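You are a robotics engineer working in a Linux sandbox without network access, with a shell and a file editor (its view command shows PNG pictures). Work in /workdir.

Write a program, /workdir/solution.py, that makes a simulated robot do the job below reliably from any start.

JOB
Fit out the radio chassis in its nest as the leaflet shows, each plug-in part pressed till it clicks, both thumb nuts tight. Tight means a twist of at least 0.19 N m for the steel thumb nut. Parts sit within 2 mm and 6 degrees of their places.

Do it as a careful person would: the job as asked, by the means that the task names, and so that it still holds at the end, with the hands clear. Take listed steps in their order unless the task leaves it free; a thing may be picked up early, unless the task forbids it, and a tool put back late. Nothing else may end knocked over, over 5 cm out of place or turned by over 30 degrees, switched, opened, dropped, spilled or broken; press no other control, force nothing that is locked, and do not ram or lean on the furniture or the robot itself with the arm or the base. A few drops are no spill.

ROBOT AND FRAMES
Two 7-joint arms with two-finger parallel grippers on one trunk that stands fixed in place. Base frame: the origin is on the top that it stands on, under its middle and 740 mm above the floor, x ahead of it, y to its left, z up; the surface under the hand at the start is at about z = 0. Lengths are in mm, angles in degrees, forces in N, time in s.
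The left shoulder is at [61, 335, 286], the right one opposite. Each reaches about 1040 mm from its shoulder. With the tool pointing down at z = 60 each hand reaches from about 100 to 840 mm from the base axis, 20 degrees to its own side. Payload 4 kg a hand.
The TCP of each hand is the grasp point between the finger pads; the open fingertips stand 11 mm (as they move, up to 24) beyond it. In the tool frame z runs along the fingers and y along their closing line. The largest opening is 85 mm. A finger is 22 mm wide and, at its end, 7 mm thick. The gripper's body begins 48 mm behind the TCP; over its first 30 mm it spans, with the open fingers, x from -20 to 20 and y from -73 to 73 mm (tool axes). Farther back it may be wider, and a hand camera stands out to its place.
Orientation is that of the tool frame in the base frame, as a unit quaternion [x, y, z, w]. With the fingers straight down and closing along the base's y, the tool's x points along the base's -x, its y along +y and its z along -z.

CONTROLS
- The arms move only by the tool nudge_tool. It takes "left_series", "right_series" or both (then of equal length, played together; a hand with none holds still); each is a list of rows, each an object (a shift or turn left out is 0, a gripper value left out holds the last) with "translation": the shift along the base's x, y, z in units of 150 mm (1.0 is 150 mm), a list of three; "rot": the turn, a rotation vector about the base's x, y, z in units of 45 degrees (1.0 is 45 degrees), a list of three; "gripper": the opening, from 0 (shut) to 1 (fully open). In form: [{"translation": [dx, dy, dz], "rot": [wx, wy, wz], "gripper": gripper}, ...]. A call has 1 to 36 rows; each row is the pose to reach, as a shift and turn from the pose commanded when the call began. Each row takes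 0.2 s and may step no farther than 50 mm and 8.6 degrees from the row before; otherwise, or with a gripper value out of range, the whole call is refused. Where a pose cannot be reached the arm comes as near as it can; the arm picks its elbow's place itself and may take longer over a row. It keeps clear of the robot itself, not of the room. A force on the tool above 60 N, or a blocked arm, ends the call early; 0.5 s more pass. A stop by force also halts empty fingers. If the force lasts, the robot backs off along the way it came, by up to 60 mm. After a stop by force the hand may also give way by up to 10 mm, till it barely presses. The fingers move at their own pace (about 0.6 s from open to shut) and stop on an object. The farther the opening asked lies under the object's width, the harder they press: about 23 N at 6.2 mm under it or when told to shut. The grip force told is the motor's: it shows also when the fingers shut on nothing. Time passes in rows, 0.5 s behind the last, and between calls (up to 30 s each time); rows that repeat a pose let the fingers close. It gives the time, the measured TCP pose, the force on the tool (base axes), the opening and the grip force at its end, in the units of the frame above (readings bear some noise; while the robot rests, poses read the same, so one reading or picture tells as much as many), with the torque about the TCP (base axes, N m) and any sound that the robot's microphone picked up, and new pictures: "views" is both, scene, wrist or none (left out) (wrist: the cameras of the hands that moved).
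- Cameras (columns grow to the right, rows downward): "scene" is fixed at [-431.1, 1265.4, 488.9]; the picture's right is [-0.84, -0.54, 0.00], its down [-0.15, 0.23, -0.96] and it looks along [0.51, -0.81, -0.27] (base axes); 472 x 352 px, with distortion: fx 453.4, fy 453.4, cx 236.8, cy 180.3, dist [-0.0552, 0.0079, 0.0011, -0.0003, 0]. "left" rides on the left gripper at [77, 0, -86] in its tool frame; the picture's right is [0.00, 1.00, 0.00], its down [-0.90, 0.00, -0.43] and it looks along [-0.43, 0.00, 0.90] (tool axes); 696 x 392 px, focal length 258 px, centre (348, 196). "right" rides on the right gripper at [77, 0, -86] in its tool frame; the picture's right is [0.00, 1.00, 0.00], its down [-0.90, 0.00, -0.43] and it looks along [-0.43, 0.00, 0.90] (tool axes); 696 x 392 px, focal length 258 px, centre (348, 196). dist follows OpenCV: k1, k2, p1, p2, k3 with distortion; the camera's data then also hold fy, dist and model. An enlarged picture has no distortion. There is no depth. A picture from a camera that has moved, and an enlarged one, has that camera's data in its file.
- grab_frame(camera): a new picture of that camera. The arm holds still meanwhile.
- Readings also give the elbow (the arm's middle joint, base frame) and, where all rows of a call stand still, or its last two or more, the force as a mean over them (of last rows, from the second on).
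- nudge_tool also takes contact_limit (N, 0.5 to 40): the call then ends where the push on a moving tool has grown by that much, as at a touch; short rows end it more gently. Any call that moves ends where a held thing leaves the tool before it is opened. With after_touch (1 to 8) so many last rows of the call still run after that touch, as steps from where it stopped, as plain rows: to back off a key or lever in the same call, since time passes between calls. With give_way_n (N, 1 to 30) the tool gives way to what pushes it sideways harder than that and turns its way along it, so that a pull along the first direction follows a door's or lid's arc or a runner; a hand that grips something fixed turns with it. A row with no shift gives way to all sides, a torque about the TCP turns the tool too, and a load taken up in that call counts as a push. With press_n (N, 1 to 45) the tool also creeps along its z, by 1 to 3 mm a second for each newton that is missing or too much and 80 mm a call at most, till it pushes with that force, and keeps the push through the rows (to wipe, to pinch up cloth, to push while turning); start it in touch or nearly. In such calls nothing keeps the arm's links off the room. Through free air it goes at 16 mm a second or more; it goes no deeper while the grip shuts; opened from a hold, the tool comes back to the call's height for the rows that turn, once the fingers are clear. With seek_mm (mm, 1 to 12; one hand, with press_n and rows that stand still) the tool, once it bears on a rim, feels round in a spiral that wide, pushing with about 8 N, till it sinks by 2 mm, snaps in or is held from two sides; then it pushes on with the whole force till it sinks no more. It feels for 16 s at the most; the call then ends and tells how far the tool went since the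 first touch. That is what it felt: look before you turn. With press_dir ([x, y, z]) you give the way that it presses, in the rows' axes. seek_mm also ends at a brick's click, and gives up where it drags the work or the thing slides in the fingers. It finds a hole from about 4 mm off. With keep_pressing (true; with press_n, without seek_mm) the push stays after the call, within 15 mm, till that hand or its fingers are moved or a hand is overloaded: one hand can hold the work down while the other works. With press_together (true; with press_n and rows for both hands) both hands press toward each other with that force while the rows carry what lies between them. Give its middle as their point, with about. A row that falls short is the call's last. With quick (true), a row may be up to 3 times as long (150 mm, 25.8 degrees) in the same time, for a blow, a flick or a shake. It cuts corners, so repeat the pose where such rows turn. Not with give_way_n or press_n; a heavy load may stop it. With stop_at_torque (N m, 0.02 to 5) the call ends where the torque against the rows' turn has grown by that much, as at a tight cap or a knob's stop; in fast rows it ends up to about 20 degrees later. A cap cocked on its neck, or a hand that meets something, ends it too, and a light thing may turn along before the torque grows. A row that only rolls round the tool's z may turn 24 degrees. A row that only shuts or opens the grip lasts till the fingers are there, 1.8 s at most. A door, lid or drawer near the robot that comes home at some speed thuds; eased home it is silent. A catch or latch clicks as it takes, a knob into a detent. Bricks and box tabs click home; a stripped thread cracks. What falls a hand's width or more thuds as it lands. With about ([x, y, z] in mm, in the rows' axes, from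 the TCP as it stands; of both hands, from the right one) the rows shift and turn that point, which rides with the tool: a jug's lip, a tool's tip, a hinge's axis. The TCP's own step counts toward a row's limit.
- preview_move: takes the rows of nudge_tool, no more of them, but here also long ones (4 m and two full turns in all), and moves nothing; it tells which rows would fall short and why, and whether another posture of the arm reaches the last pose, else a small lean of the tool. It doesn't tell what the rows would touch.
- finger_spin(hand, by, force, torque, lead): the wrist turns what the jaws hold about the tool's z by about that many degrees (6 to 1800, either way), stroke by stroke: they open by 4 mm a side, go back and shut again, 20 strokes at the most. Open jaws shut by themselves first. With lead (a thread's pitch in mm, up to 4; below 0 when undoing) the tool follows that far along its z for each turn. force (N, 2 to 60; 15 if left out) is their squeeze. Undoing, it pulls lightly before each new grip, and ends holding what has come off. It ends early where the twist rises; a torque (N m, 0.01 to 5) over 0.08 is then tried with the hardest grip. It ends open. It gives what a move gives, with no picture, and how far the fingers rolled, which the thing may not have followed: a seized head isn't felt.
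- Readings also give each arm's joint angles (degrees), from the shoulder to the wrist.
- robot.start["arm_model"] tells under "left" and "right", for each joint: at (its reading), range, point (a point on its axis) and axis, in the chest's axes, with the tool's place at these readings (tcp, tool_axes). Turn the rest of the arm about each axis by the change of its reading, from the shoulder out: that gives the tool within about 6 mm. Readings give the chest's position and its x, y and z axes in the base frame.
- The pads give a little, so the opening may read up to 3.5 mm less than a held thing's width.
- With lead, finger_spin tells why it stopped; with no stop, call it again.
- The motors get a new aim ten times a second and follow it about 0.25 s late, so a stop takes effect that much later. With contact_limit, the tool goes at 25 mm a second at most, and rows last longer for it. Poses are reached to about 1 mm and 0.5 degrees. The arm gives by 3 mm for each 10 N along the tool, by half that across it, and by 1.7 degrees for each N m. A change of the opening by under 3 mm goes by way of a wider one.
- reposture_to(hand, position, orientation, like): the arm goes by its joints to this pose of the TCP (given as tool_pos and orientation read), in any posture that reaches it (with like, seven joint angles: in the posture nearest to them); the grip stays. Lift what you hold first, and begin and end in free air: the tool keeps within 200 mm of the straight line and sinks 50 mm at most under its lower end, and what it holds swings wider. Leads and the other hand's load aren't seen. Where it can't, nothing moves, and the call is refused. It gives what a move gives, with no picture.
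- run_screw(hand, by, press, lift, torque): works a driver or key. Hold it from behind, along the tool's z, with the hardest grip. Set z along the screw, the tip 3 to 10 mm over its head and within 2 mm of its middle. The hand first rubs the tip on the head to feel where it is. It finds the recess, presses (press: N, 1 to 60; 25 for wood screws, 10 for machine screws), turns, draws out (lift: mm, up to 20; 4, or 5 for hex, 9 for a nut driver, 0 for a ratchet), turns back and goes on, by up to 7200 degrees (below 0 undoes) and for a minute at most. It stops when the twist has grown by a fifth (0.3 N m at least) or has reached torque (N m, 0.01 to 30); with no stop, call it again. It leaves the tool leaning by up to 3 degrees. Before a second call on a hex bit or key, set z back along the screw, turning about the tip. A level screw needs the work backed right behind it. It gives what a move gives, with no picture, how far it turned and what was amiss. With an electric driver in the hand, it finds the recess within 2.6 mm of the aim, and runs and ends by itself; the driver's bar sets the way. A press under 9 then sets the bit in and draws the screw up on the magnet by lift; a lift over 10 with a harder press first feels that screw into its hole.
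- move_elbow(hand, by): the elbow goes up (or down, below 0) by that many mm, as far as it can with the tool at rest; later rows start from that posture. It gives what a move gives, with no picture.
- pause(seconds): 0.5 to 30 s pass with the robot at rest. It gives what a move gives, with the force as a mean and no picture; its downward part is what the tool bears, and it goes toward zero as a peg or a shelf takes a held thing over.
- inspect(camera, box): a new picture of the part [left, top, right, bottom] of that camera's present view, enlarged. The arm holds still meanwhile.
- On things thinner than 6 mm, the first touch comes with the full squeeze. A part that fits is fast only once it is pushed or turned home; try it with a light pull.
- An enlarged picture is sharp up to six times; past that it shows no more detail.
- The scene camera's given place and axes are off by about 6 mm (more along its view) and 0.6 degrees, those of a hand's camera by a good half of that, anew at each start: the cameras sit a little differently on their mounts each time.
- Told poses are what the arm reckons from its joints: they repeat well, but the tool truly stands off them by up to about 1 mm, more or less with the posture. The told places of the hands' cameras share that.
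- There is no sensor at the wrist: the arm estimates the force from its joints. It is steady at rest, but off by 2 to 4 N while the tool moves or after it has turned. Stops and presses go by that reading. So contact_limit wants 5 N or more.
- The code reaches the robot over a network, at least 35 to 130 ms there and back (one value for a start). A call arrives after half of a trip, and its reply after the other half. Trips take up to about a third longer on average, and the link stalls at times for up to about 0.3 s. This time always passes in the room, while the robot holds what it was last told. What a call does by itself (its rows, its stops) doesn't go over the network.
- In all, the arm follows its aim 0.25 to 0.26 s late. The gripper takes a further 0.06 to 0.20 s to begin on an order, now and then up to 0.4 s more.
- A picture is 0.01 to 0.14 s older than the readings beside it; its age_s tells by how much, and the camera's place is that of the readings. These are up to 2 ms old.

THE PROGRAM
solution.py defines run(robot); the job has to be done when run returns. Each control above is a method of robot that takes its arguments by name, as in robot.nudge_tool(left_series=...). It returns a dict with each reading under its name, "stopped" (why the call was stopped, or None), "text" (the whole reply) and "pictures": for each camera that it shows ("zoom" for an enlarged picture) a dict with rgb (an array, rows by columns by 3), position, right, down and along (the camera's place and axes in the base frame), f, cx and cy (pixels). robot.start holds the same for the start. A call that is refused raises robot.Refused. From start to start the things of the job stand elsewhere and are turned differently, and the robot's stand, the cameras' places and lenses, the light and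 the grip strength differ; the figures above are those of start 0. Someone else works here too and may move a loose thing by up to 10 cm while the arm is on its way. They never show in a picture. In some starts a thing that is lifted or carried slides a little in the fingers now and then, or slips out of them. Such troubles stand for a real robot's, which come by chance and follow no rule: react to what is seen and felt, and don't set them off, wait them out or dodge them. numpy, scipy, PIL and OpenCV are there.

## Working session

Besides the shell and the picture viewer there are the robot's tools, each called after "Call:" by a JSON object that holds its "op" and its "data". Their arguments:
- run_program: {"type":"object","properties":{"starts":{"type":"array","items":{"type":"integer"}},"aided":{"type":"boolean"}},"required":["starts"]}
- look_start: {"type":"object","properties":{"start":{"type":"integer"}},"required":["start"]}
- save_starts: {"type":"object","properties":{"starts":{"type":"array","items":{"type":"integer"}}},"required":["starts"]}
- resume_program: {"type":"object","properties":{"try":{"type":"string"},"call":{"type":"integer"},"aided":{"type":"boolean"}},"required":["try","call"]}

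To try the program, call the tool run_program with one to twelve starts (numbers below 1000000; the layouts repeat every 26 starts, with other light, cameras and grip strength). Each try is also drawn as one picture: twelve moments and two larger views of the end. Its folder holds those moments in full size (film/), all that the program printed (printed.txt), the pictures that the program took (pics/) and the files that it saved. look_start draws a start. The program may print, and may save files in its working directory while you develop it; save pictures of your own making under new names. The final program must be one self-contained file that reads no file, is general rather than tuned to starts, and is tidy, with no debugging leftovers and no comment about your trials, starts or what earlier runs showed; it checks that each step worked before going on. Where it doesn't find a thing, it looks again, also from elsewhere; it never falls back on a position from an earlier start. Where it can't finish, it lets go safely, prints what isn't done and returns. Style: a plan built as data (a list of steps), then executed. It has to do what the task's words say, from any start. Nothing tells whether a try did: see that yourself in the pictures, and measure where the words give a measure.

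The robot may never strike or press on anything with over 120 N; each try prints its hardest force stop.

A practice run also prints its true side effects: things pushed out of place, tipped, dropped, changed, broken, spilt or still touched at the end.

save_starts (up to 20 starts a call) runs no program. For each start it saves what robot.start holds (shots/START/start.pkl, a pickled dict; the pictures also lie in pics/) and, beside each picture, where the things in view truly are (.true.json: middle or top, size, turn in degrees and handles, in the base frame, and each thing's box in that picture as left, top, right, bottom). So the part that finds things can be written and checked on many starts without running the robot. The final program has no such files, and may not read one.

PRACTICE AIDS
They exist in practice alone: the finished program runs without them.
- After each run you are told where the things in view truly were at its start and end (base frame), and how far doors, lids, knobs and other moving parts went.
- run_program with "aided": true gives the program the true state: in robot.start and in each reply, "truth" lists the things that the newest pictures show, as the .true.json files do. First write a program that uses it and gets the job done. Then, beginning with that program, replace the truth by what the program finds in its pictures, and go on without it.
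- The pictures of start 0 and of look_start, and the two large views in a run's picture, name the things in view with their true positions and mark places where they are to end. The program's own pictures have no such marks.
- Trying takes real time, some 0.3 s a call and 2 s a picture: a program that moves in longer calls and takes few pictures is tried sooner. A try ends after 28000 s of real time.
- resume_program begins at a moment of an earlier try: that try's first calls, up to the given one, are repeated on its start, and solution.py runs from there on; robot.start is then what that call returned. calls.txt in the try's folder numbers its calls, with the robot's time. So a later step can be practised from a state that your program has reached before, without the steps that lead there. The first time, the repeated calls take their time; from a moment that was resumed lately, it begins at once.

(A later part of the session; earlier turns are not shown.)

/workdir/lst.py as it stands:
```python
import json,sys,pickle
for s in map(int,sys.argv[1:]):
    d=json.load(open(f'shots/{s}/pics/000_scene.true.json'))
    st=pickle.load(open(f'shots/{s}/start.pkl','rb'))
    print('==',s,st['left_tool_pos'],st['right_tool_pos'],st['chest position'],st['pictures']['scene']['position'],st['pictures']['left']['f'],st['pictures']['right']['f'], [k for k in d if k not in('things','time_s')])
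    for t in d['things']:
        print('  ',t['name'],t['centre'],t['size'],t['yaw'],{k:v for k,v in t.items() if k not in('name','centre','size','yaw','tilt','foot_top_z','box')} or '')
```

```bash
cd /workdir/dev; ls; cat t_common.py t1.py t3b.py
```

```text
ba.py
ba_board.py
ba_ch.py
ba_parts.py
base0.py
bench.py
benches.pkl
board_fit.pkl
ch_fit.pkl
col0.py
e1.py
e2.py
e3.py
mast.py
mont.py
ortho.py
pr.sh
rect.py
st1.py
t1.py
t2.py
t3.py
t3b.py
t4.py
t5.py
t_common.py
tmask.py

import pickle,time
np.set_printoptions(precision=2,suppress=True,linewidth=170)
SGN={'left':np.array([-1,1,1,1,1,1,1.]),'right':np.array([1,1,-1,1,-1,1,-1.])}
SH={'left':np.array([60,330,285.]),'right':np.array([60,-330,285.])}
L1,L2,L3=420.8,314.3,309.5
def ik(hand,T,psi=0):
    p,R=T[:3,3],T[:3,:3]
    S=SH[hand];W=np.array(p)-L3*R[:,2];d=np.linalg.norm(W-S);u=(W-S)/d
    a=(L1*L1-L2*L2+d*d)/(2*d);r=np.sqrt(L1*L1-a*a)
    up=np.array([0,0,1.])-u*u[2];up/=np.linalg.norm(up);side=np.cross(up,u)
    n=up*np.cos(np.radians(psi))+side*np.sin(np.radians(psi))
    E=S+a*u+r*n;z=(E-S)/L1;y=np.cross(n,u);R3=np.stack([np.cross(y,z),y,z],1)
    q4=np.degrees(np.arccos(z@(W-E)/L2))
    q123=Rotation.from_matrix(R3).as_euler('ZYZ',degrees=True)
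    if abs(q123[2])>90: q123=np.array([q123[0]+180,-q123[1],q123[2]+180])
    q567=Rotation.from_matrix((R3@pose_of(turn=(0,q4,0))[:3,:3]).T@R@at(yaw=180)[:3,:3]).as_euler('ZYZ',degrees=True)
    return wrap(np.r_[q123,q4,q567])*SGN[hand]
NOM=pose_of((77,0,-86.1))@pose_of(turn=(0,-25.5,0))@at(yaw=90)
def tip(w): return 24-(57-np.sqrt(57**2-(w/2-6)**2))
class A:
    def __init__(s,robot,side):
        s.r,s.side,s.mount,s.n=robot,side,np.eye(4),0;s.note(robot.start,'start')
    def note(s,r,what=''):
        h=s.side;s.last=r
        s.pose=np.eye(4);s.pose[:3,:3]=Rotation.from_quat(r[h+'_orientation']).as_matrix();s.pose[:3,3]=r[h+'_tool_pos']
        s.w=r[h+'_grip_width'];s.F=np.array(r[h+'_contact_force'])
        extra=[l for l in r['text'].split('\n') if not l.startswith(('left_','right_','chest','t:'))]
        print(f"t={r['t']} {h} {what} pos",s.pose[:3,3],'rot',turn_of(s.pose@inverse(DOWN)),'F',s.F,'T',r[h+'_ft_torque'],'w',s.w,r[h+'_grip_force'],'|',r['stopped'],extra,flush=True)
        return r
    def rows(s,goal,step=40,g=None,hold=1,turn=8):
        d=goal[:3,3]-s.pose[:3,3];w=turn_of(goal@inverse(s.pose))
        n=int(max(1,np.ceil(np.linalg.norm(d)/step),np.ceil(np.linalg.norm(w)/turn)))
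        rows=[{'translation':list(d*i/n/150),'rot':list(w*i/n/45)} for i in range(1,n+1)]
        if g is not None: rows[0]['gripper']=g/85
        return (rows+[rows[-1]]*hold)[:36]
    def move(s,goal,step=40,g=None,hold=1,**k):
        return s.note(s.r.nudge_tool(**{s.side+'_series':s.rows(goal,step,g,hold)},**k),f'move{goal[:3,3]} {k or ""}')
    def still(s,n=3,g=None,**k):
        row={} if g is None else {'gripper':g/85}
        return s.note(s.r.nudge_tool(**{s.side+'_series':[dict(row,translation=[0,0,0])]*n},**k),f'still g={g} {k or ""}')
    def pause(s,t=.5): return s.note(s.r.pause(seconds=t),'pause')
    def jump(s,T,psi=0):
        q=ik(s.side,T,psi)
        return s.note(s.r.reposture_to(hand=s.side,position=[float(v) for v in T[:3,3]],orientation=[float(v) for v in Rotation.from_matrix(T[:3,:3]).as_quat()],like=[float(v) for v in q]),f'jump{T[:3,3]} q{q.round()}')
    def look(s,pts=None,name=''):
        if pts is None: p=s.r.grab_frame(camera=s.side)['pictures'][s.side]
        else:
            c=apply(inverse(s.pose@NOM@s.mount),pts);px=[348,196]+257.7*c[:,:2]/c[:,2:]
            lo,hi=px.min(0).clip(0,[696,392]),px.max(0).clip(0,[696,392])
            p=s.r.inspect(camera=s.side,box=[float(v) for v in(*lo,*hi)])['pictures']['zoom']
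        s.n+=1
        pickle.dump({'pic':p,'last':{k:v for k,v in s.last.items() if k!='pictures'},'mount':s.mount},open(f'{s.side[0]}{s.n:03d}_{name}.pkl','wb'))
        v=View(p,s.mount);v.tool=v.told@inverse(NOM);t=tip(s.w)
        for k in(1,-1):
            v.hide(apply(v.tool,corners((-11.5,k*(s.w/2+.5),t-40),(11.5,k*(s.w/2+9),t))),.5)
            v.hide(apply(v.tool,corners((-20,k*(s.w/2-3),t-75),(20,k*(s.w/2+32),t-38))),1)
        print('   look',name,'tool by camera',v.tool[:3,3],turn_of(v.tool@inverse(DOWN)),'f',p['f'])
        return v
PARTS=dict(brown=(34,14,24,-46,50),grey=(28,14,24,2,50),yellow=(22,14,24,46,50),tuner=(42,13,30,-34,0),wireless=(28,13,30,37,0),sink=(40,20,26,-56,-47),can=(26,22,16,-14,-47),relay1=(15,15,22,16,-47),relay2=(15,15,22,40,-47),green=(19,5,19,67,-30),red=(19,5,19,67,-56))
BOARD=Shape(2.0).rect(0,0,166,136,1.2,-1).circle(72,0,6.8,1.6).circle(-72,0,6.8,1.6).circle(-77,60,10,1.6,1).rect(5,0,18.4,11.8,23.65,1).block(5,0,17,17,2,23)
for k,(l,w,h,x,y) in PARTS.items():
    z=6.6 if k=='can' else 8.6
    BOARD.rect(x,y,l+5.8,w+5.8,z,1).block(x,y,l+5.8,w+5.8,1.6,z)
CH=Shape(2.5).rect(0,0,178,150,25).rect(0,0,173.7,145.8,25,1,outward=-1).rect(0,0,172.6,144.1,14,1).rect(0,0,209.6,181.8,10.9,1)
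for a in((0,74,178,2),(0,-74,178,2),(88,0,2,150),(-88,0,2,150)): CH.block(*a,10,24.9)
CH.step=1.
for i in(1,-1):
    for j in(1,-1): CH.circle(77*i,60*j,10,20).rect(96.65*i,59*j,13.7,21.6,18.7).block(96.65*i,59*j,13.7,21.6,10,18.7)
    CH.circle(0,45*i,10,20).circle(72*i,0,4,68)
CH.circle(0,0,10,20)
def region(pose,l,w,h,m=6): return apply(pose,corners((-l/2-m,-w/2-m,0),(l/2+m,w/2+m,h+m/2)))
def calibrate(a,ch):
    vs=[]
    az=np.degrees(np.arctan2(*(ch[:2,3]-SH[a.side][:2])[::-1]))
    for d in(-135,-45,45,135):
        T=at(*ch[:2,3],170,az+180+d)@DOWN@at(-10)
        a.jump(T);a.pause();vs.append(a.look(region(ch,210,182,25),'cal'))
    place=lambda x,v:v.pose@inverse(v.told@pose_of(x[3:6],x[6:9]))@ch@at(x[0],x[1],0,x[2])
    t=time.time()
    x,q=fit(vs,CH,place,[10,10,3,4,4,4,.5,.5,.5],[8,6,4,3,2,1.5,1,.6,.4])
    a.mount=pose_of(x[3:6],x[6:9]);print('CAL',x,q,time.time()-t)
    return ch@at(x[0],x[1],0,x[2])
def run(robot):
    L,R=A(robot,'left'),A(robot,'right')
    L.jump(at(250,640,360,0)@DOWN)
    ch=calibrate(R,at(292,160,0,-90))
    # settling
    T=at(292,160,120,180+70)@DOWN
    R.jump(T);R.pause();R.pause(2);R.look(None,'s')
    for i in range(4): R.move(T);R.pause()
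    T=shifted(T,(0.5,0,0))
    for i in range(2): R.move(T,hold=3)
    # fingertip height
    for w in(0,20):
        T=at(330,-60,45,180+45)@DOWN
        R.move(shifted(T,(0,0,75)),g=w);R.move(T);R.pause()
        R.move(shifted(T,(0,0,-30)),step=2,contact_limit=6);R.pause()
        R.still(3,press_n=10);R.still(3,press_n=20);R.still(3,press_n=5)
        R.move(T)
    R.move(shifted(T,(0,0,100)),g=40)
    # board
    b=at(292,382,12,-90)
    best=None
    for flip in(0,180):
        for pitch in(10,-10):
            G=at(5,0,23.65-14,flip)@DOWN@pose_of(turn=(0,pitch,0))@at(0,0,-tip(18))
            q=ik('right',b@G) if np.linalg.norm((b@G@at(0,0,-L3))[:3,3]-SH['right'])<720 else None
            print(flip,pitch,q)
            if q is not None and abs(q[6])<100: best=G
    G=best
    R.jump(shifted(b@G,(0,0,110)));R.pause()
    v=R.look(region(b,166,136,10),'board')
    b,q=refine([v],BOARD,b,[5,5,5,3,3,3],[4,3,2,1,.6,.4]);print('board',b[:3,3],turn_of(b),q)
    R.move(b@G@at(0,0,-25),g=32);R.move(b@G,step=5,contact_limit=8);R.move(b@G)
    R.still(4,g=0)
    v=R.look(None,'boardheld')
    b2,q=refine([v],BOARD,b,[2,2,2,2,2,2],[3,2,1,.6,.4]);print('board',b2[:3,3],turn_of(b2),q, 'in tool',(inverse(v.tool)@b2)[:3,3])
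    held=inverse(v.tool)@b2
    R.move(shifted(R.pose,(0,0,85)),step=15);R.pause()
    v=R.look(None,'boardup')
    b2,q=refine([v],BOARD,v.tool@held,[2,2,2,2,2,2],[3,2,1,.6,.4]);held=inverse(v.tool)@b2;print('board',b2[:3,3],turn_of(b2),q,'in tool',held[:3,3])
    R.move(ch@at(0,0,76)@inverse(held),step=20);R.pause()
    v=R.look(None,'boardover')
    b2,q=refine([v],BOARD,v.tool@held,[2,2,2,2,2,2],[3,2,1,.6,.4]);held=inverse(v.tool)@b2;print('board',b2[:3,3],turn_of(b2),q,'in tool',held[:3,3])
    R.move(ch@at(0,0,71)@inverse(held));R.move(ch@at(0,0,71)@inverse(held))
    R.move(ch@at(0,0,55)@inverse(held),step=2,contact_limit=6);R.pause()
    R.move(ch@at(0,0,18)@inverse(held),step=3,contact_limit=6);R.pause()
    print('board at',(inverse(ch)@R.pose@held)[:3,3])
    R.look(None,'boarddown')
    R.still(3,g=32);R.move(shifted(R.pose,(0,0,100)));R.pause()
    v=R.look(region(ch,166,136,30),'seated')
    b,q=refine([v],BOARD,ch@at(0,0,20),[2,2,5,2,2,2],[3,2,1,.6,.4]);print('board',(inverse(ch)@b)[:3,3],turn_of(inverse(ch)@b),q)
    pickle.dump((ch,b,R.mount),open('state.pkl','wb'))
    for name,x,y,yaw in(('wireless',547,-40,112),('can',456,-59,-85),('relay1',253,-148,19),('green',247,-86,30),('sink',526,-181,53),('tuner',400,-349,82)):
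        l,w,h,sx,sy=PARTS[name];P=at(x,y,0,yaw);S=b@at(sx,sy,1.6)
        sh=Shape(.7).box(0,0,l,w,0,h)
        depth=min(h-7-3,14) if name!='can' else 8
        G=at(0,0,h-depth)@DOWN@at(0,0,-tip(w))
        P=min((P@at(yaw=f) for f in(0,180)),key=lambda P:abs(ik('right',P@G)[6]))
        S=min((S@at(yaw=f) for f in(0,180)),key=lambda P:abs(ik('right',P@G)[6]))
        print('=====',name)
        R.jump(shifted(P@G,(0,0,80)));R.still(2,g=w+12)
        v=R.look(region(P,l,w,h),name)
        P,q=refine([v],sh,P,[3,3,.01,.01,.01,4],[2,1.5,1,.6,.4]);print('part',P[:3,3],yaw_of(P),q)
        R.move(shifted(P@G,(0,0,depth+4)));R.move(P@G,step=5,contact_limit=8)
        R.still(4,g=0)
        v=R.look(region(P,l,w,h),name+'_gripped')
        P2,q=refine([v],sh,P,[3,3,.01,.01,.01,4],[1.5,1,.6,.4]);held=inverse(v.tool)@P2;print('part',P2[:3,3],yaw_of(P2),q,'in tool',held[:3,3])
        R.move(shifted(R.pose,(0,0,90)),step=25)
        R.jump(shifted(S@inverse(held),(0,0,65)))
        R.move(shifted(S@inverse(held),(0,0,35)));R.pause()
        v=R.look(region(R.pose@held,l,w,h),name+'_over')
        P2,q=refine([v],sh,v.tool@held,[1,.3,1,.3,3,.3],[1.5,1,.6,.4]);print('part in tool',(inverse(v.tool)@P2)[:3,3],turn_of(inverse(v.tool@held)@P2),q)
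        v=R.look(None,name+'_board');v.hide(region(v.tool@held,l,w,h,1))
        b2,q=refine([v],BOARD,b,[1,1,1,.3,.3,.5],[1.5,1,.6,.4]);print('board',(inverse(b)@b2)[:3,3],turn_of(inverse(b)@b2),q)
        S=b2@inverse(b)@S
        goal=S@inverse(held)
        R.move(shifted(goal,(0,0,9)));R.move(shifted(goal,(0,0,9)))
        rel=lambda:print('      part in socket',(inverse(S)@R.pose@held)[:3,3])
        rel()
        R.move(shifted(goal,(0,0,-2)),step=1,contact_limit=5);rel()
        for f in(8,15,22,30):
            r=R.still(3,press_n=f);rel()
            if 'click' in r['text']: break
        v=R.look(region(S,l,w,h,10),name+'_in')
        R.still(3,g=w+6);R.move(shifted(R.pose,(0,0,70)))
        v=R.look(region(S,l,w,h,10),name+'_done')
SP=Shape(.6).cylinder(0,0,14,0,31).circle(0,0,6.6,31,outward=-1)
BR=Shape(1.5).rect(0,0,166,18,5).rect(0,0,98.6,10.9,16).block(0,0,99,11,5,16).block(0,0,166,18,0,5)
BR.step=.5;BR.circle(72,0,7.5,5,1,outward=-1).circle(-72,0,7.5,5,1,outward=-1)
NUT=Shape(.6).circle(0,0,23.4,17).circle(0,0,6.5,17,1,outward=-1)
def run(robot):
    R=A(robot,'right');R.mount=M1;ch,b=CH1,B1
    R.aim=R.pose.copy()
    def go(goal,step=40,g=None,**k):
        d=np.round(goal[:3,3]-R.aim[:3,3],1);w=turn_of(goal@inverse(R.aim))
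        n=int(max(1,np.ceil(np.linalg.norm(d)/step),np.ceil(np.linalg.norm(w)/8)))
        rows=[{'translation':list(d*i/n/150),'rot':list(w*i/n/45)} for i in range(1,n+1)]
        if g is not None: rows[0]['gripper']=g/85
        r=R.note(robot.nudge_tool(right_series=(rows+rows[-1:])[:36],**k),f'go{goal[:3,3]} {k or ""}')
        R.aim=goal.copy()
        if r['stopped']: R.aim[2,3]=R.pose[2,3]
        return r
    def jump(T): R.jump(T);R.aim=T.copy()
    def look(pts,name):
        v=R.look(pts,name);return v
    OFF=np.array([.15,.8,.08])
    def pick(P,sh,dims,G,name):
        l,w,h=dims
        jump(P@G@at(0,0,-110));go(P@G@at(0,0,-70),g=w+12)
        v=look(region(P,l,w,h),name)
        P,q=refine([v],sh,P,[3,3,.01,.01,.01,2 if l>w else .01],[2,1.5,1,.6,.4]);print('part',P[:3,3],yaw_of(P),q)
        go(shifted(P@G@at(0,0,-18),-OFF));go(shifted(P@G,-OFF),step=5,contact_limit=8);R.still(4,g=0)
        v=look(region(P,l,w,h),name+'_gripped')
        P2,q=refine([v],sh,P,[3,3,.01,.01,.01,2 if l>w else .01],[1.5,1,.6,.4]);held=inverse(v.tool)@P2;print('part',P2[:3,3],yaw_of(P2),q,'in tool',held[:3,3])
        go(R.aim@at(0,0,-130),step=25)
        return held
    def over(S,held,sh,dims,name,z):
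        jump(shifted(S@inverse(held),(0,0,z+35)))
        go(shifted(S@inverse(held),(0,0,z+4)-OFF))
        v=look(region(R.pose@held,*dims),name+'_over')
        P2,q=refine([v],sh,v.tool@held,[1,.3,1,.3,1,.3],[1.5,1,.6,.4]);print('part in tool',(inverse(v.tool)@P2)[:3,3],turn_of(inverse(v.tool@held)@P2),q)
        print('      part at',(inverse(S)@v.tool@held)[:3,3])
    rel=lambda S,held:print('      part at',(inverse(S)@shifted(R.pose,OFF)@held)[:3,3])
    for P,pitch,sx in((at(142,314,0,180),-22,-72),):
        G=at(0,0,31-10)@DOWN@pose_of(turn=(0,pitch,0))@at(0,0,-24)
        print('lean',(P@G)[:3,2])
        held=pick(P,SP,(14,14,31),G,'spacer')
        S=ch@at(sx,0,21.6,180)
        over(S,held,SP,(14,14,31),'spacer',46.4)
        goal=shifted(S@inverse(held),-OFF)
        go(shifted(goal,(0,0,36)),step=1.5,contact_limit=6);rel(S,held)
        go(shifted(goal,(0,0,-3)),step=3,contact_limit=6);rel(S,held)
        look(region(S,14,14,50,15),'spacer_in')
        R.still(3,g=22);go(shifted(R.aim,(0,0,110)))
    P=at(355.4,-5.5,0,236.8);G=at(0,0,16-9)@DOWN@at(0,0,-24)
    held=pick(P,BR,(166,12,16),G,'bridge')
    S=ch@at(0,0,52.6)
    over(S,held,BR,(166,18,16),'bridge',15.4)
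    goal=shifted(S@inverse(held),-OFF)
    go(shifted(goal,(0,0,-3)),step=1.5,contact_limit=6);rel(S,held)
    R.still(3,g=22);go(shifted(R.aim,(0,0,90)));look(region(S,166,18,16),'bridge_on')
    P=at(393,-169,0,205);G=at(0,0,17-5)@DOWN@at(0,0,-tip(25))
    held=pick(P,NUT,(25,25,17),G,'nut')
    S=ch@at(72,0,57.6)
    over(S,held,NUT,(25,25,17),'nut',10.4)
    goal=shifted(S@inverse(held),-OFF)
    go(shifted(goal,(0,0,-3)),step=1,contact_limit=6);rel(S,held)
    look(region(S,25,25,27,15),'nut_on')
    for i in range(3):
        r=R.note(robot.finger_spin(hand='right',by=720,force=15,torque=.26,lead=1.0),'spin');print(r['text']);rel(S,held)
        look(region(S,25,25,27,15),'nut_spun')
```

```bash
cd /workdir/dev; cat ba.py tmask.py bench.py mont.py pr.sh; cat t3.py | head -60
```

```text
import sys,pickle,glob
sys.path.insert(0,'/workdir/dev')
exec(open('/workdir/src/a_head.py').read()+open('/workdir/src/b_shape.py').read())
np.set_printoptions(precision=2,suppress=True,linewidth=160)
def load(f): return pickle.load(open(f,'rb'))
def draw(view,shape,pose,sc=2,im=None,col=(255,0,255)):
    if im is None: im=cv2.resize(view.rgb[:,:,::-1].astype(np.uint8),None,fx=sc,fy=sc,interpolation=cv2.INTER_CUBIC)
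    rows,px,n=view.outline(shape,pose)
    for p in px[view.shows(px)]: cv2.circle(im,tuple(np.rint((p+.5)*sc-.5).astype(int)),1,col,-1)
    return im
def hide_fingers(v):
    d=(v.soft.max(2)<75).astype(np.uint8)
    n,l=cv2.connectedComponents(d)
    full=(np.mgrid[:392,:696][0]-v.middle[1])/v.f*257.7+196
    for i in range(1,n):
        m=l==i
        if (full[m]>235).all() and m.sum()>300: v.hidden|=cv2.dilate(cv2.morphologyEx(m.astype(np.uint8),cv2.MORPH_CLOSE,np.ones((61,61))),np.ones((9,9)))
def adjust(build,par,free,views,pose,mount,reaches,view_sig=0.15):
    """bundle: model params, pose, mount, small per-station offsets"""
    names=list(free)
    st=sorted({v.station for v in views});off=np.zeros((len(st),3))
    for reach in reaches:
        sh=build(par)
        # derivative of rows by params
        D=[]
        for k in names:
            q=dict(par);q[k]+=1e-3;s2=build(q)
            D.append((s2.rows[:,:3]-sh.rows[:,:3])/1e-3 if len(s2.rows)==len(sh.rows) else None)
            if D[-1] is None:
                q[k]-=2e-3;D[-1]=-(build(q).rows[:,:3]-sh.rows[:,:3])/1e-3
        D=np.array(D).reshape(len(names),len(sh.rows),3)
        idx={tuple(np.round(p,6)):i for i,p in enumerate(sh.rows[:,:3])}
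        M=[]
        for v in views:
            v.pose=shifted(v.told,off[st.index(v.station)])@mount
            P,n,t,w=v.match(sh,pose,reach)
            ii=np.array([idx[tuple(np.round(p,6))] for p in P],int)
            M.append((v,P,n,t,w,D[:,ii]))
        def res(x):
            ps=pose@pose_of(x[:3],x[3:6]);mt=mount@pose_of(x[6:9],x[9:12]);o=x[12:12+3*len(st)].reshape(-1,3)+off;dp=x[12+3*len(st):]
            r=[(o/view_sig).ravel()*3,dp*0.3]
            for v,P,n,t,w,Dv in M:
                if len(P): r.append(w*((v.project(apply(ps,P+np.tensordot(dp,Dv,1)),shifted(v.told,o[st.index(v.station)])@mt)*n).sum(1)-t)/max(.5,reach*v.scale(pose[:3,3])/4))
            return np.concatenate(r)
        s=least_squares(res,np.zeros(12+3*len(st)+len(names)),loss='cauchy',max_nfev=8,x_scale=1.0)
        x=s.x;pose=pose@pose_of(x[:3],x[3:6]);mount=mount@pose_of(x[6:9],x[9:12]);off=off+x[12:12+3*len(st)].reshape(-1,3)
        for k,d in zip(names,x[12+3*len(st):]): par[k]+=d
        print(reach,'med',np.median(abs(s.fun)),len(s.fun),'pose',pose[:3,3],turn_of(pose),'mount',mount[:3,3],turn_of(mount),'off',off.std(0),flush=True)
    for v in views: v.pose=shifted(v.told,off[st.index(v.station)])@mount
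    return par,pose,mount
from ba import *
def undist(p):
    if 'dist' not in p: return p
    K=np.array([[p['f'],0,p['cx']-.5],[0,p['fy'],p['cy']-.5],[0,0,1]])
    return dict(p,rgb=cv2.undistort(p['rgb'],K,p['dist']))
def tint(rgb):
    l=np.log(rgb+8.0)
    return np.stack([l[...,0]-l[...,1],l[...,2]-l[...,1],l.mean(-1)],-1)
def bench_colour(v,region):
    h,w=v.hidden.shape
    g=np.stack(np.meshgrid(np.arange(0,w,3),np.arange(0,h,3)),-1).reshape(-1,2)
    P=v.on_plane(g,0);t=tint(v.soft[g[:,1],g[:,0]])[region(P)]
    t=t[(t[:,2]>4.2)]
    # mode
    best=max(t[::max(1,len(t)//200)],key=lambda c:(np.linalg.norm(t[:,:2]-c[:2],axis=1)<.04).sum()*(1 if -0.55<c[1]<-0.1 and -0.08<c[0]<0.3 else 0.01))
    return np.median(t[np.linalg.norm(t[:,:2]-best[:2],axis=1)<.05],0)
if __name__=='__main__':
    ims=[]
    for s in list(range(30))+[52,53]:
        st=load(f'/workdir/shots/{s}/start.pkl');row=[];out=[]
        for c in('scene','left','right'):
            v=View(undist(st['pictures'][c]))
            b=bench_colour(v,lambda P:(P[:,0]>0)&(P[:,0]<560)&(abs(P[:,1])<620));out.append(b)
            d=tint(v.soft)-b
            m=(np.hypot(d[...,0]*1.5,d[...,1])<0.075)&(abs(d[...,2])<.5)
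            im=v.rgb[:,:,::-1].astype(np.uint8).copy();im[m]=im[m]*.5+[0,0,120]
            row.append(cv2.resize(im,(236 if c=='scene' else 312,176)))
        print(s,*out)
        ims.append(np.hstack(row))
    cv2.imwrite('/workdir/pics/m.png',np.vstack([np.hstack(ims[i:i+2]) for i in range(0,20,2)]))
from tmask import *
import json
def fit_bench(views,size=(800,1200)):
    g=np.arange(-1100,1101,10.);G=np.stack(np.meshgrid(g,g,indexing='ij'),-1);G=np.concatenate([G+[250,0],0*G[...,:1]],-1)
    yes=np.zeros(G.shape[:2],bool);seen=yes.copy()
    for v in views:
        px=v.project(G);ok=v.shows(px)&((G-v.eye)@v.pose[:3,2]>50)
        u=np.rint(px[ok]).astype(int);seen|=ok;yes[ok]|=v.mask[u[:,1],u[:,0]]
    yes=cv2.morphologyEx(yes.astype(np.uint8),cv2.MORPH_OPEN,np.ones((3,3)))
    E=np.where(yes,1,np.where(seen,-.5,0)).astype('f4')
    best=(-1e9,)
    for yaw in np.arange(-80,80.1,.5):
        M=cv2.getRotationMatrix2D((110,110),-yaw,1)
        s=cv2.boxFilter(cv2.warpAffine(E,M,E.shape),-1,(size[1]//10+1,size[0]//10+1),normalize=False,borderType=cv2.BORDER_CONSTANT)
        i,j=np.unravel_index(s.argmax(),s.shape)
        if s[i,j]>best[0]: best=(s[i,j],yaw,g[i],g[j])
    return at(250,0,0,best[1])@at(best[2],best[3]),yes
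def mk(p):
    v=View(undist(p));v.bench=bench_colour(v,lambda P:(P[:,0]>0)&(P[:,0]<560)&(abs(P[:,1])<620));d=tint(v.soft)-v.bench
    v.mask=(np.hypot(d[...,0]*1.5,d[...,1])<0.075)&(abs(d[...,2])<.5);return v
if __name__=='__main__':
  ims=[];out={}
  for s in range(26):
    st=load(f'/workdir/shots/{s}/start.pkl');views=[mk(p) for p in st['pictures'].values()]
    B,yes=fit_bench(views);out[s]=B
    n,l,stt,_=cv2.connectedComponentsWithStats(yes);pts=np.argwhere(np.isin(l,np.where(stt[:,4]>400)[0][1:]))*10.-1100+[250,0]
    loc=apply(inverse(B),np.c_[pts,0*pts[:,0]])
    T=json.load(open(f'/workdir/shots/{s}/pics/000_scene.true.json'))['things']
    lf=[(apply(inverse(B),t['centre']).round(),t['yaw']-yaw_of(B)) for t in T if t['name']=='leaflet']
    pp=np.array([apply(inverse(B),t['centre']) for t in T if t['name']!='leaflet'])
    print(s,B[:2,3],round(yaw_of(B),1),np.percentile(loc[:,:2],[.1,99.9],axis=0).T.ravel().round(),lf,'parts',pp.min(0)[:2].round(),pp.max(0)[:2].round(),'bases',apply(inverse(B),[[60,330,0],[60,-330,0]])[:,:2].round().ravel())
    yy,xx=np.meshgrid(np.arange(650,-650,-4.),np.arange(450,-450,-4.));W=apply(B,np.stack([xx,yy,0*xx],-1))
    im=views[0].colours(views[0].project(W))[...,::-1].astype(np.uint8).copy();cv2.rectangle(im,(12,12),(312,212),(0,0,255),1);cv2.putText(im,str(s),(5,20),0,.7,(0,255,255),2);ims.append(im)
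  pickle.dump(out,open('benches.pkl','wb'))
  while len(ims)%6: ims.append(ims[0]*0)
  cv2.imwrite('/workdir/pics/m.png',np.vstack([np.hstack(ims[i:i+6]) for i in range(0,len(ims),6)]))
import sys,pickle,numpy as np,cv2,glob,os
out=sys.argv[1];cols=int(sys.argv[2]);sc=float(sys.argv[3]);ims=[]
for f in sys.argv[4:]:
    if f.endswith('.pkl'): im=pickle.load(open(f,'rb'))['pic']['rgb'][:,:,::-1].copy()
    else: im=cv2.imread(f)
    im=cv2.resize(im,(int(696*sc),int(392*sc)),interpolation=cv2.INTER_AREA if sc<1 else cv2.INTER_CUBIC)
    cv2.putText(im,os.path.basename(f)[:-4],(4,14),0,0.45,(0,0,255),1);ims.append(im)
while len(ims)%cols: ims.append(ims[0]*0)
cv2.imwrite(out,np.vstack([np.hstack(ims[i:i+cols]) for i in range(0,len(ims),cols)]))
#!/bin/bash
# short form of a printed log
sed -e "s/\"right joints allow[^\"]*\",\? \?//; s/\"left joints allow[^\"]*\",\? \?//; s/, \"stopped in row[^\"]*\"//; s/\"stopped in row[^\"]*\"//; s/| None \[\]//; s/ \(right\|left\) / /; s/  */ /g; s/: the force on the tool changed.*tool got/ TOUCH/" "$@"
SP=Shape(.6).cylinder(0,0,14,0,31).circle(0,0,6.6,31,outward=-1)
BR=Shape(1.5).rect(0,0,166,18,5).rect(0,0,98.6,10.9,16).block(0,0,99,11,5,16).block(0,0,166,18,0,5)
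BR.step=.5;BR.circle(72,0,7.5,5,1,outward=-1).circle(-72,0,7.5,5,1,outward=-1)
NUT=Shape(.6).circle(0,0,23.4,17).circle(0,0,6.5,17,1,outward=-1)
def run(robot):
    R=A(robot,'right');R.mount=M1;ch,b=CH1,B1
    R.aim=R.pose.copy()
    def go(goal,step=40,g=None,**k):
        d=np.round(goal[:3,3]-R.aim[:3,3],1);w=turn_of(goal@inverse(R.aim))
        n=int(max(1,np.ceil(np.linalg.norm(d)/step),np.ceil(np.linalg.norm(w)/8)))
        rows=[{'translation':list(d*i/n/150),'rot':list(w*i/n/45)} for i in range(1,n+1)]
        if g is not None: rows[0]['gripper']=g/85
        r=R.note(robot.nudge_tool(right_series=(rows+rows[-1:])[:36],**k),f'go{goal[:3,3]} {k or ""}')
        R.aim=goal.copy()
        if r['stopped']: R.aim[2,3]=R.pose[2,3]
        return r
    def jump(T): R.jump(T);R.aim=T.copy()
    def look(pts,name):
        v=R.look(pts,name);return v
    OFF=np.array([.15,.8,.08])
    def pick(P,sh,dims,G,name):
        l,w,h=dims
        jump(shifted(P@G,(0,0,110)));go(shifted(P@G,(0,0,70)),g=w+12)
        v=look(region(P,l,w,h),name)
        P,q=refine([v],sh,P,[3,3,.01,.01,.01,2 if l>w else .01],[2,1.5,1,.6,.4]);print('part',P[:3,3],yaw_of(P),q)
        go(shifted(P@G,(0,0,18)-OFF));go(shifted(P@G,-OFF),step=5,contact_limit=8);R.still(4,g=0)
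        v=look(region(P,l,w,h),name+'_gripped')
        P2,q=refine([v],sh,P,[3,3,.01,.01,.01,2 if l>w else .01],[1.5,1,.6,.4]);held=inverse(v.tool)@P2;print('part',P2[:3,3],yaw_of(P2),q,'in tool',held[:3,3])
        go(shifted(R.aim,(0,0,130)),step=25)
        return held
    def over(S,held,sh,dims,name,z):
        jump(shifted(S@inverse(held),(0,0,z+35)))
        go(shifted(S@inverse(held),(0,0,z+4)-OFF))
        v=look(region(R.pose@held,*dims),name+'_over')
        P2,q=refine([v],sh,v.tool@held,[1,.3,1,.3,1,.3],[1.5,1,.6,.4]);print('part in tool',(inverse(v.tool)@P2)[:3,3],turn_of(inverse(v.tool@held)@P2),q)
        print('      part at',(inverse(S)@v.tool@held)[:3,3])
    rel=lambda S,held:print('      part at',(inverse(S)@shifted(R.pose,OFF)@held)[:3,3])
    go(shifted(R.aim,(0,0,80)),g=26)
    for P,pitch,sx in((at(398,206,0,-90),0,72),(at(142,314,0,180),-15,-72)):
        G=at(0,0,31-10)@DOWN@pose_of(turn=(0,pitch,0))@at(0,0,-24)
        print('lean',(P@G)[:3,2])
        held=pick(P,SP,(14,14,31),G,'spacer')
        S=ch@at(sx,0,21.6)
        over(S,held,SP,(14,14,31),'spacer',46.4)
        goal=shifted(S@inverse(held),-OFF)
        go(shifted(goal,(0,0,36)),step=1.5,contact_limit=6);rel(S,held)
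        go(shifted(goal,(0,0,-3)),step=3,contact_limit=6);rel(S,held)
        look(region(S,14,14,50,15),'spacer_in')
        R.still(3,g=22);go(shifted(R.aim,(0,0,110)))
    P=at(355.4,-5.5,0,236.8);G=at(0,0,16-9)@DOWN@at(0,0,-24)
    held=pick(P,BR,(166,12,16),G,'bridge')
    S=ch@at(0,0,52.6)
    over(S,held,BR,(166,18,16),'bridge',15.4)
    goal=shifted(S@inverse(held),-OFF)
    go(shifted(goal,(0,0,-3)),step=1.5,contact_limit=6);rel(S,held)
    R.still(3,g=22);go(shifted(R.aim,(0,0,90)));look(region(S,166,18,16),'bridge_on')
    P=at(393,-169,0,205);G=at(0,0,17-5)@DOWN@at(0,0,-tip(25))
    held=pick(P,NUT,(25,25,17),G,'nut')
    S=ch@at(72,0,57.6)
    over(S,held,NUT,(25,25,17),'nut',10.4)
```

View /workdir/start0/pics/000_scene.png

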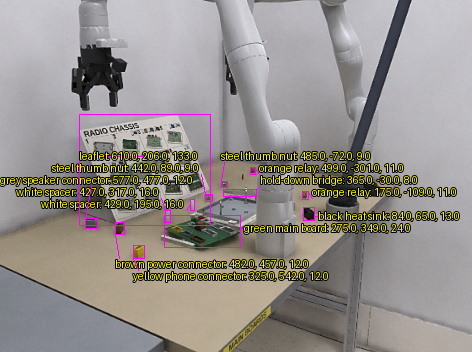

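View /workdir/start0/pics/000_right.png

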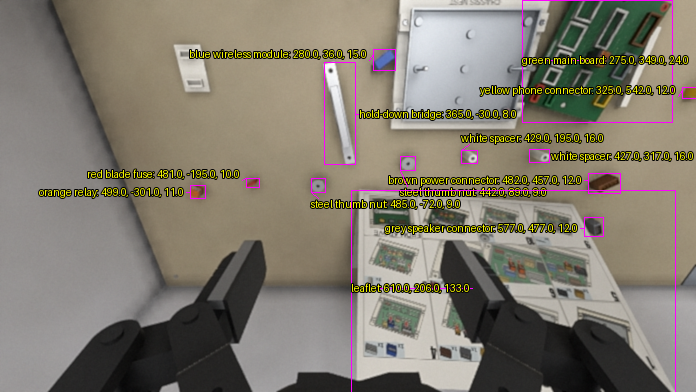

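```bash
cd /workdir; python3 lst.py 0 | head -30; ls runs/005_start1 runs/006_start1 runs/007_start1 runs/004_start0; cat runs/007_start1/printed.txt | dev/pr.sh | head -70
```

```text
== 0 [494.8, 481.7, 360.1] [375.7, -15.0, 364.2] [-0.2, -0.1, 285.8] [-431.1 1265.4  488.9] 257.7 257.7 []
   green main board [275.0, 349.0, 24.0] [166.0, 136.0, 24.0] -14.0 
   white spacer [429.0, 195.0, 16.0] [14.0, 14.0, 31.0] 52.0 
   white spacer [427.0, 317.0, 16.0] [14.0, 14.0, 31.0] -9.0 
   hold-down bridge [365.0, -30.0, 8.0] [166.0, 18.0, 16.0] 12.0 
   brown power connector [482.0, 457.0, 12.0] [34.0, 14.0, 24.0] 123.0 
   grey speaker connector [577.0, 477.0, 12.0] [28.0, 14.0, 24.0] 27.0 
   yellow phone connector [325.0, 542.0, 12.0] [22.0, 14.0, 24.0] -85.0 
   blue wireless module [280.0, 36.0, 15.0] [28.0, 13.0, 30.0] -54.0 
   black heat sink [84.0, 65.0, 13.0] [40.0, 20.0, 26.0] 137.0 
   orange relay [175.0, -109.0, 11.0] [15.0, 15.0, 22.0] 96.0 
   orange relay [499.0, -301.0, 11.0] [15.0, 15.0, 22.0] -111.0 
   red blade fuse [481.0, -195.0, 10.0] [19.0, 5.0, 19.0] 114.0 
   steel thumb nut [442.0, 89.0, 9.0] [25.0, 25.0, 17.0] -176.0 
   steel thumb nut [485.0, -72.0, 9.0] [25.0, 25.0, 17.0] -1.0 
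   leaflet [610.0, 206.0, 133.0] [420.0, 193.0, 265.0] -94.0 
runs/004_start0:
1.pkl
10.pkl
11.pkl
12.pkl
13.pkl
14.pkl
15.pkl
16.pkl
2.pkl
3.pkl
4.pkl
5.pkl
6.pkl
7.pkl
8.pkl
9.pkl
calls.txt
film
film.png
pics
printed.txt
solution.py

runs/005_start1:
a_full.pkl
a_gold_shield_can_10.pkl
a_hold-down_bridge_3.pkl
a_orange_relay_12.pkl
a_steel_thumb_nut_15.pkl
b_full.pkl
b_orange_relay_11.pkl
b_plate_16.pkl
c_full.pkl
c_green_blade_fuse_13.pkl
c_orange_relay_11.pkl
calls.txt
d_black_heat_sink_9.pkl
d_full.pkl
d_orange_relay_11.pkl
d_orange_relay_12.pkl
d_plate_16.pkl
d_steel_thumb_nut_15.pkl
e_full.pkl
e_yellow_phone_connector_6.pkl
f_full.pkl
f_white_spacer_1.pkl
film
film.png
pics
printed.txt
solution.py

runs/006_start1:
b0_full.pkl
b0_q00.pkl
b0_q02.pkl
b0_q20.pkl
b0_q22.pkl
b0_z.pkl
b1_full.pkl
b1_z.pkl
b2_full.pkl
b2_z.pkl
b3_full.pkl
b3_z.pkl
b4_full.pkl
b4_z.pkl
b5_full.pkl
b5_q00.pkl
b5_q02.pkl
b5_q20.pkl
b5_q22.pkl
b5_z.pkl
b6_full.pkl
b6_q00.pkl
b6_q02.pkl
b6_q20.pkl
b6_q22.pkl
b6_z.pkl
b7_full.pkl
b7_q00.pkl
b7_q02.pkl
b7_q20.pkl
b7_q22.pkl
b7_z.pkl
b8_full.pkl
b8_q00.pkl
b8_q02.pkl
b8_q20.pkl
b8_q22.pkl
b8_z.pkl
c10_full.pkl
c10_z.pkl
c11_full.pkl
c11_z.pkl
c12_full.pkl
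c12_z.pkl
c13_full.pkl
c13_z.pkl
c14_full.pkl
c14_q00.pkl
c14_q02.pkl
c14_q20.pkl
c14_q22.pkl
c14_z.pkl
c15_full.pkl
c15_q00.pkl
c15_q02.pkl
c15_q20.pkl
c15_q22.pkl
c15_z.pkl
c16_full.pkl
c16_q00.pkl
c16_q02.pkl
c16_q20.pkl
c16_q22.pkl
c16_z.pkl
c17_full.pkl
c17_q00.pkl
c17_q02.pkl
c17_q20.pkl
c17_q22.pkl
c17_z.pkl
c9_full.pkl
c9_q00.pkl
c9_q02.pkl
c9_q20.pkl
c9_q22.pkl
c9_z.pkl
calls.txt
film
film.png
g0.15_full.pkl
g0.15_z.pkl
g0.3_full.pkl
g0.3_z.pkl
g0.6_full.pkl
g0.6_z.pkl
g0_full.pkl
g0_z.pkl
g1_full.pkl
g1_z.pkl
pics
printed.txt
solution.py

runs/007_start1:
calls.txt
film
film.png
pics
printed.txt
r001_cal.pkl
r002_cal.pkl
r003_cal.pkl
r004_cal.pkl
r005_s.pkl
r006_board.pkl
r007_boardheld.pkl
r008_boardup.pkl
r009_boardover.pkl
r010_boarddown.pkl
r011_seated.pkl
r012_wireless.pkl
r013_wireless_gripped.pkl
r014_wireless_over.pkl
r015_wireless_board.pkl
r016_wireless_in.pkl
r017_wireless_done.pkl
r018_can.pkl
r019_can_gripped.pkl
r020_can_over.pkl
r021_can_board.pkl
r022_can_in.pkl
r023_can_done.pkl
r024_relay1.pkl
r025_relay1_gripped.pkl
r026_relay1_over.pkl
r027_relay1_board.pkl
r028_relay1_in.pkl
r029_relay1_done.pkl
r030_green.pkl
r031_green_gripped.pkl
r032_green_over.pkl
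r033_green_board.pkl
r034_green_in.pkl
r035_green_done.pkl
r036_sink.pkl
r037_sink_gripped.pkl
r038_sink_over.pkl
r039_sink_board.pkl
r040_sink_in.pkl
r041_sink_done.pkl
r042_tuner.pkl
r043_tuner_gripped.pkl
r044_tuner_over.pkl
r045_tuner_board.pkl
r046_tuner_in.pkl
r047_tuner_done.pkl
solution.py
state.pkl
t=0.0 start pos [398.8 229.2 326.3] rot [ 0. -0.11 0. ] F [0. 0. 0.] T [0.0, 0.0, 0.0] w 85.1 0.1 
t=0.0 start pos [ 437.3 -142.6 267.6] rot [ 0. 0. -0.11] F [0. 0. 0.] T [0.0, 0.0, 0.0] w 85.1 0.0 
t=12.8 jump[250. 640. 360.] q[ -58. 7. 0. 89. 0. 84. -122.] pos [250.2 639.7 359.8] rot [ 0.11 -0.11 0.11] F [ 0.7 -2.6 2.3] T [0.42, -0.14, 0.06] w 85.1 0.1 
t=27.4 jump[288.63 169.42 170. ] q[ 65. 39. -0. 76. -0. 65. -136.] pos [289. 169.8 170. ] rot [ -0.13 0.27 109.95] F [-4.4 -3.1 -0.1] T [0.51, -0.18, 0.08] w 85.1 0.0 
t=28.6 pause pos [289. 169.8 170.2] rot [ -0.13 0.27 109.95] F [-4.6 -2.6 -0.4] T [0.48, -0.23, 0.03] w 85.1 0.1 
 look cal tool by camera [288.96 170.6 170.23] [ -0.2 0.13 109.94] f 371.4
t=34.0 jump[282.58 156.63 170. ] q[ 65. 37. -0. 79. -0. 63. -46.] pos [282.6 156.6 170. ] rot [ 0. -0.16 -160.66] F [-5.4 -4.4 -0.4] T [0.71, -0.21, -0.08] w 85.1 0.0 
t=35.1 pause pos [282.5 156.7 170. ] rot [ 0. -0.16 -160.66] F [-5.8 -4.7 -0.3] T [0.73, -0.3, -0.06] w 85.1 0.0 
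 look cal tool by camera [282.43 157.66 169.93] [ 0.21 -0.13 -160.55] f 380.9
t=40.7 jump[295.37 150.58 170. ] q[64. 37. -0. 79. -0. 63. 46.] pos [295.2 150.8 170. ] rot [ 0. -0.24 -70.37] F [-3.6 -2.3 -0.3] T [0.44, -0.2, 0.13] w 85.1 0.1 
t=41.8 pause pos [295.1 150.8 169.9] rot [ 0. -0.24 -70.37] F [-3.3 -2.3 -0.4] T [0.46, -0.18, 0.08] w 85.1 0.1 
 look cal tool by camera [295.22 151.25 170.15] [ 0.17 -0.27 -70.37] f 372.6
t=47.3 jump[301.42 163.37 170. ] q[ 64. 39. -0. 76. -0. 65. 136.] pos [301.6 163. 169.9] rot [ 0.23 0. 19.58] F [ 0.9 2.8 -0.8] T [-0.37, -0.21, -0.08] w 85.1 0.1 
t=48.4 pause pos [301.7 163. 170.1] rot [ 0.23 0. 19.45] F [ 0.8 3. -0.6] T [-0.4, -0.22, -0.1] w 85.1 0.0 
 look cal tool by camera [301.77 164.1 170.11] [ 0.22 -0.05 19.55] f 381.2
CAL [-0.73 0.6 -0.19 0.08 -1.41 0.1 0.05 0.17 0.21] 0.815984174207346 0.45269083976745605
t=56.4 jump[292. 160. 120.] q[65. 41. -0. 82. -0. 57. 5.] pos [291.6 160.2 120.6] rot [ 0. 0. -110.04] F [-4.5 -2.3 -0.5] T [0.3, -0.23, 0.17] w 85.1 0.1 
t=57.5 pause pos [291.6 160.1 120.3] rot [ 0. 0. -110.04] F [-4.5 -2.4 -0.6] T [0.33, -0.22, 0.18] w 85.1 0.0 
t=60.1 pause pos [291.6 160.1 120.4] rot [ 0. 0. -110.04] F [-4.8 -2.3 -0.4] T [0.32, -0.31, 0.13] w 85.1 0.0 
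 look s tool by camera [291.82 161.09 120.53] [ 0.14 0.05 -109.97] f 257.7
t=61.2 move[292. 160. 120.] pos [292.3 159.4 119.2] rot [ 0. 0. -110.04] F [-4.2 -3.1 0.3] T [0.35, -0.2, 0.12] w 85.1 0.2 
t=62.4 pause pos [292.3 159.4 119.3] rot [ 0. 0. -110.04] F [-4.3 -3.5 0.3] T [0.45, -0.19, 0.13] w 85.1 0.0 
t=63.4 move[292. 160. 120.] pos [291.7 160.5 120.4] rot [ 0. 0. -110.04] F [-4.7 -3.3 0.2] T [0.41, -0.23, 0.15] w 85.1 0.1 
t=64.5 pause pos [291.7 160.4 120.3] rot [ 0. 0. -110.04] F [-4.6 -3.2 0.3] T [0.4, -0.23, 0.18] w 85.1 0.1 
t=65.5 move[292. 160. 120.] pos [291.7 160.3 120.3] rot [ 0. 0. -110.04] F [-4.9 -3.3 0.4] T [0.43, -0.28, 0.18] w 85.1 0.1 
t=66.6 pause pos [291.8 160.3 120.3] rot [ 0. 0. -110.04] F [-4.8 -3.4 0.1] T [0.46, -0.23, 0.18] w 85.1 0.0 
t=67.6 move[292. 160. 120.] pos [292.3 159.3 119.1] rot [ 0. 0. -110.04] F [-4.3 -3.8 0. ] T [0.56, -0.24, 0.2] w 85.1 0.0 
t=68.7 pause pos [292.3 159.4 119.2] rot [ 0. 0. -110.04] F [-4.3 -3.8 0. ] T [0.59, -0.2, 0.16] w 85.1 0.0 
t=70.1 move[292.5 160. 120. ] pos [293.3 159.9 120.2] rot [ 0. 0. -110.04] F [-4.7 -2.8 0.2] T [0.33, -0.33, 0.06] w 85.1 0.0 
t=71.5 move[292.5 160. 120. ] pos [291.7 160.5 120.2] rot [ 0. 0. -110.04] F [-3.9 -3.1 0.6] T [0.34, -0.19, 0.0] w 85.1 0.1 
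t=73.5 move[330. -60. 120.] pos [330. -60.7 120.8] rot [ 0.29 0. -134.72] F [-4.7 -2.8 0.2] T [0.42, -0.25, 0.04] w 0.0 18.7 
t=74.8 move[330. -60. 45.] pos [329.9 -60. 44.5] rot [ -0.15 -0.29 -135.08] F [-4.9 -3.5 0.3] T [0.6, -0.22, 0.13] w 0.0 19.1 
t=75.8 pause pos [330. -59.9 44.9] rot [ 0. -0.29 -135.08] F [-5.5 -4.2 0.4] T [0.7, -0.27, 0.08] w 0.0 18.9 
t=77.5 move[330. -60. 15.] {'contact_limit': 6} pos [330.6 -59.4 39.7] rot [ 0. -0.15 -135.08] F [0.1 0.4 1.4] T [-0.19, 0.12, 0.0] w 0.0 19.2 | stopped in row 5 (right hand) TOUCH []
t=78.6 pause pos [330.6 -59.4 39.7] rot [ 0. -0.15 -135.08] F [0.1 0.9 1.2] T [-0.23, 0.1, 0.0] w 0.0 18.5 
t=79.8 still g=None {'press_n': 10} pos [330.6 -59.4 39.5] rot [ 0. -0.15 -135.08] F [-1.5 -1.2 10.1] T [-0.22, 0.11, 0.0] w 0.0 19.0 
t=81.0 still g=None {'press_n': 20} pos [330.5 -59.5 39.5] rot [ 0.15 0. -135.08] F [-3. -3.1 19.9] T [-0.17, 0.12, 0.01] w 0.0 18.5 
t=82.2 still g=None {'press_n': 5} pos [330.6 -59.4 39.7] rot [ 0. -0.15 -135.08] F [-0.3 0.5 3.5] T [-0.18, 0.06, 0.06] w 0.0 18.6 
t=83.2 move[330. -60. 45.] pos [329.8 -60.1 43.8] rot [ -0.15 0.44 -135.08] F [ 0.7 0. -0.4] T [-0.17, 0.0, -0.05] w 0.0 18.4 
t=84.4 move[330. -60. 120.] pos [329.9 -60.5 120. ] rot [ -0.15 -0.29 -134.72] F [ 0.8 1.2 -0.7] T [-0.37, 0.11, -0.01] w 20.0 0.1 
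t=85.6 move[330. -60. 45.] pos [330.1 -59.6 44.4] rot [ -0.15 -0.15 -135.08] F [ 1. 1.3 -0.1] T [-0.36, 0.18, 0.05] w 20.0 0.1 
t=86.7 pause pos [330.1 -59.4 44.6] rot [ -0.15 -0.15 -135.08] F [ 1.3 0.8 -0.1] T [-0.31, 0.24, -0.01] w 20.0 0.0 
t=88.2 move[330. -60. 15.] {'contact_limit': 6} pos [330.3 -59.1 40.1] rot [ -0.15 -0.15 -135.08] F [-0.6 -1.9 1.5] T [0.5, -0.18, 0.06] w 20.0 0.0 | stopped in row 4 (right hand) TOUCH []
t=89.3 pause pos [330.4 -59. 40.1] rot [ -0.15 -0.15 -135.08] F [-0.7 -1.3 1. ] T [0.44, -0.2, 0.05] w 20.0 0.1 
t=90.5 still g=None {'press_n': 10} pos [330.4 -59.2 39.9] rot [ 0. 0.29 -135.08] F [-2.4 -3.4 9.8] T [0.53, -0.09, 0.07] w 20.0 0.4 
t=91.7 still g=None {'press_n': 20} pos [329.5 -58.3 39.3] rot [ 0. 0.88 -134.97] F [-5.9 -2.6 20.9] T [0.53, 0.11, 0.0] w 21.1 2.5 
t=92.9 still g=None {'press_n': 5} pos [330.3 -59.2 39.9] rot [ 0. 0.15 -135.08] F [-2.3 -1.2 5.8] T [0.2, -0.09, 0.05] w 20.0 0.6 
t=93.9 move[330. -60. 45.] pos [329.5 -59.8 43. ] rot [ 0. 0. -135.08] F [ 0.2 -0.9 -0.7] T [0.25, -0.04, 0.01] w 20.0 0.2 
t=95.3 move[330. -60. 145.] pos [330.3 -60.2 145.2] rot [ 0. 0. -135.08] F [-1.4 -0.9 -0.9] T [0.23, -0.14, -0.06] w 40.0 0.0 
0 10 [70.33 67.76 -0. 39.7 -3.76 63.17 21.09]
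0 -10 None
180 10 None
180 -10 [ 70.33 67.76 -0. 39.7 -3.76 63.17 -158.91]
t=99.8 jump[292. 372.85 155.21] q[70. 63. -0. 30. -3. 78. 20.] pos [292. 373. 154.8] rot [ 7.9 7.65 -89.84] F [0.3 1.9 0.9] T [-0.19, -0.24, -0.08] w 40.0 0.1 
t=100.9 pause pos [292.1 373. 155. ] rot [ 7.9 7.65 -89.84] F [0.2 2.5 1.1] T [-0.26, -0.31, -0.06] w 40.0 0.1 
 look board tool by camera [292.45 373.73 155.03] [ 7.97 7.74 -89.74] f 519.9
board [292.76 382.82 12.42] [ -0.15 0.21 -90.2 ] 0.940168882937214
t=102.5 move[292.94 369.28 70.24] pos [292.9 368.9 70.5] rot [ 7.9 8.28 -89.82] F [-0.3 1. 0.2] T [-0.15, -0.09, -0.08] w 31.8 0.1 
t=104.5 move[292.86 373.64 45.62] {'contact_limit': 8} pos [292.8 373.7 45.4] rot [ 7.26 7.77 -89.69] F [ 0.3 0.1 -1.1] T [-0.1, -0.12, 0.04] w 31.8 0.1 
t=105.5 move[292.86 373.64 45.62] pos [293.2 373.8 46.2] rot [ 8.04 8.29 -90.22] F [ 0.3 -0.4 -0.2] T [0.04, -0.18, -0.02] w 31.8 0.0 
t=107.3 still g=0 pos [293.2 373.6 45.8] rot [ 8.04 8.29 -90.22] F [ 1.3 -0.6 0. ] T [0.09, -0.03, -0.09] w 20.0 22.7 
 look boardheld tool by camera [293.37 374.54 45.89] [ 8.17 8.21 -90.22] f 257.7
board [293.41 382.81 12.37] [ -0.14 0.11 -90.3 ] 0.9595471373113703 in tool [ 2.06 0.02 34.46]
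t=109.5 move[293.2 373.6 130.8] pos [292.8 373.5 130.9] rot [ 7.91 8.17 -90.23] F [ 0.8 -0.5 -1.7] T [0.25, -0.02, -0.02] w 20.0 22.6 
t=110.6 pause pos [292.8 373.4 130.9] rot [ 7.91 8.17 -90.23] F [ 0.6 -0.6 -1.9] T [0.26, -0.11, -0.02] w 20.0 22.7 
 look boardup tool by camera [293.2 374.03 130.81] [ 8.13 8.24 -90.22] f 257.7
board [293.22 382.28 97.27] [ -0.28 0.05 -90.34] 0.9568580323359074 in tool [ 2.06 0.02 34.48]
t=114.0 move[292.47 152.39 109.51] pos [293.1 152.8 109.1] rot [ 8.17 8.29 -90.21] F [ 1.3 0.5 -2. ] T [-0.06, 0.08, 0.01] w 20.0 22.7 
t=115.1 pause pos [293.1 153. 108.9] rot [ 8.17 8.29 -90.21] F [ 1. 0.5 -2.3] T [-0.01, 0.06, 0.01] w 20.0 22.6 
 look boardover tool by camera [293.05 153.76 108.87] [ 8.29 8.29 -90.18] f 257.7
```

```bash
cd /workdir; python3 dev/mont.py pics/m.png 4 0.5 runs/005_start1/[a-f]_[!f]*.pkl runs/007_start1/r012_wireless.pkl runs/007_start1/r018_can.pkl runs/007_start1/r024_relay1.pkl runs/007_start1/r030_green.pkl runs/007_start1/r036_sink.pkl runs/007_start1/r042_tuner.pkl runs/007_start1/r006_board.pkl runs/007_start1/r015_wireless_board.pkl runs/007_start1/r043_tuner_gripped.pkl runs/007_start1/r044_tuner_over.pkl runs/007_start1/r047_tuner_done.pkl; python3 dev/mont.py pics/m2.png 2 1 runs/005_start1/*_full.pkl
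```

```text
(no output)
```

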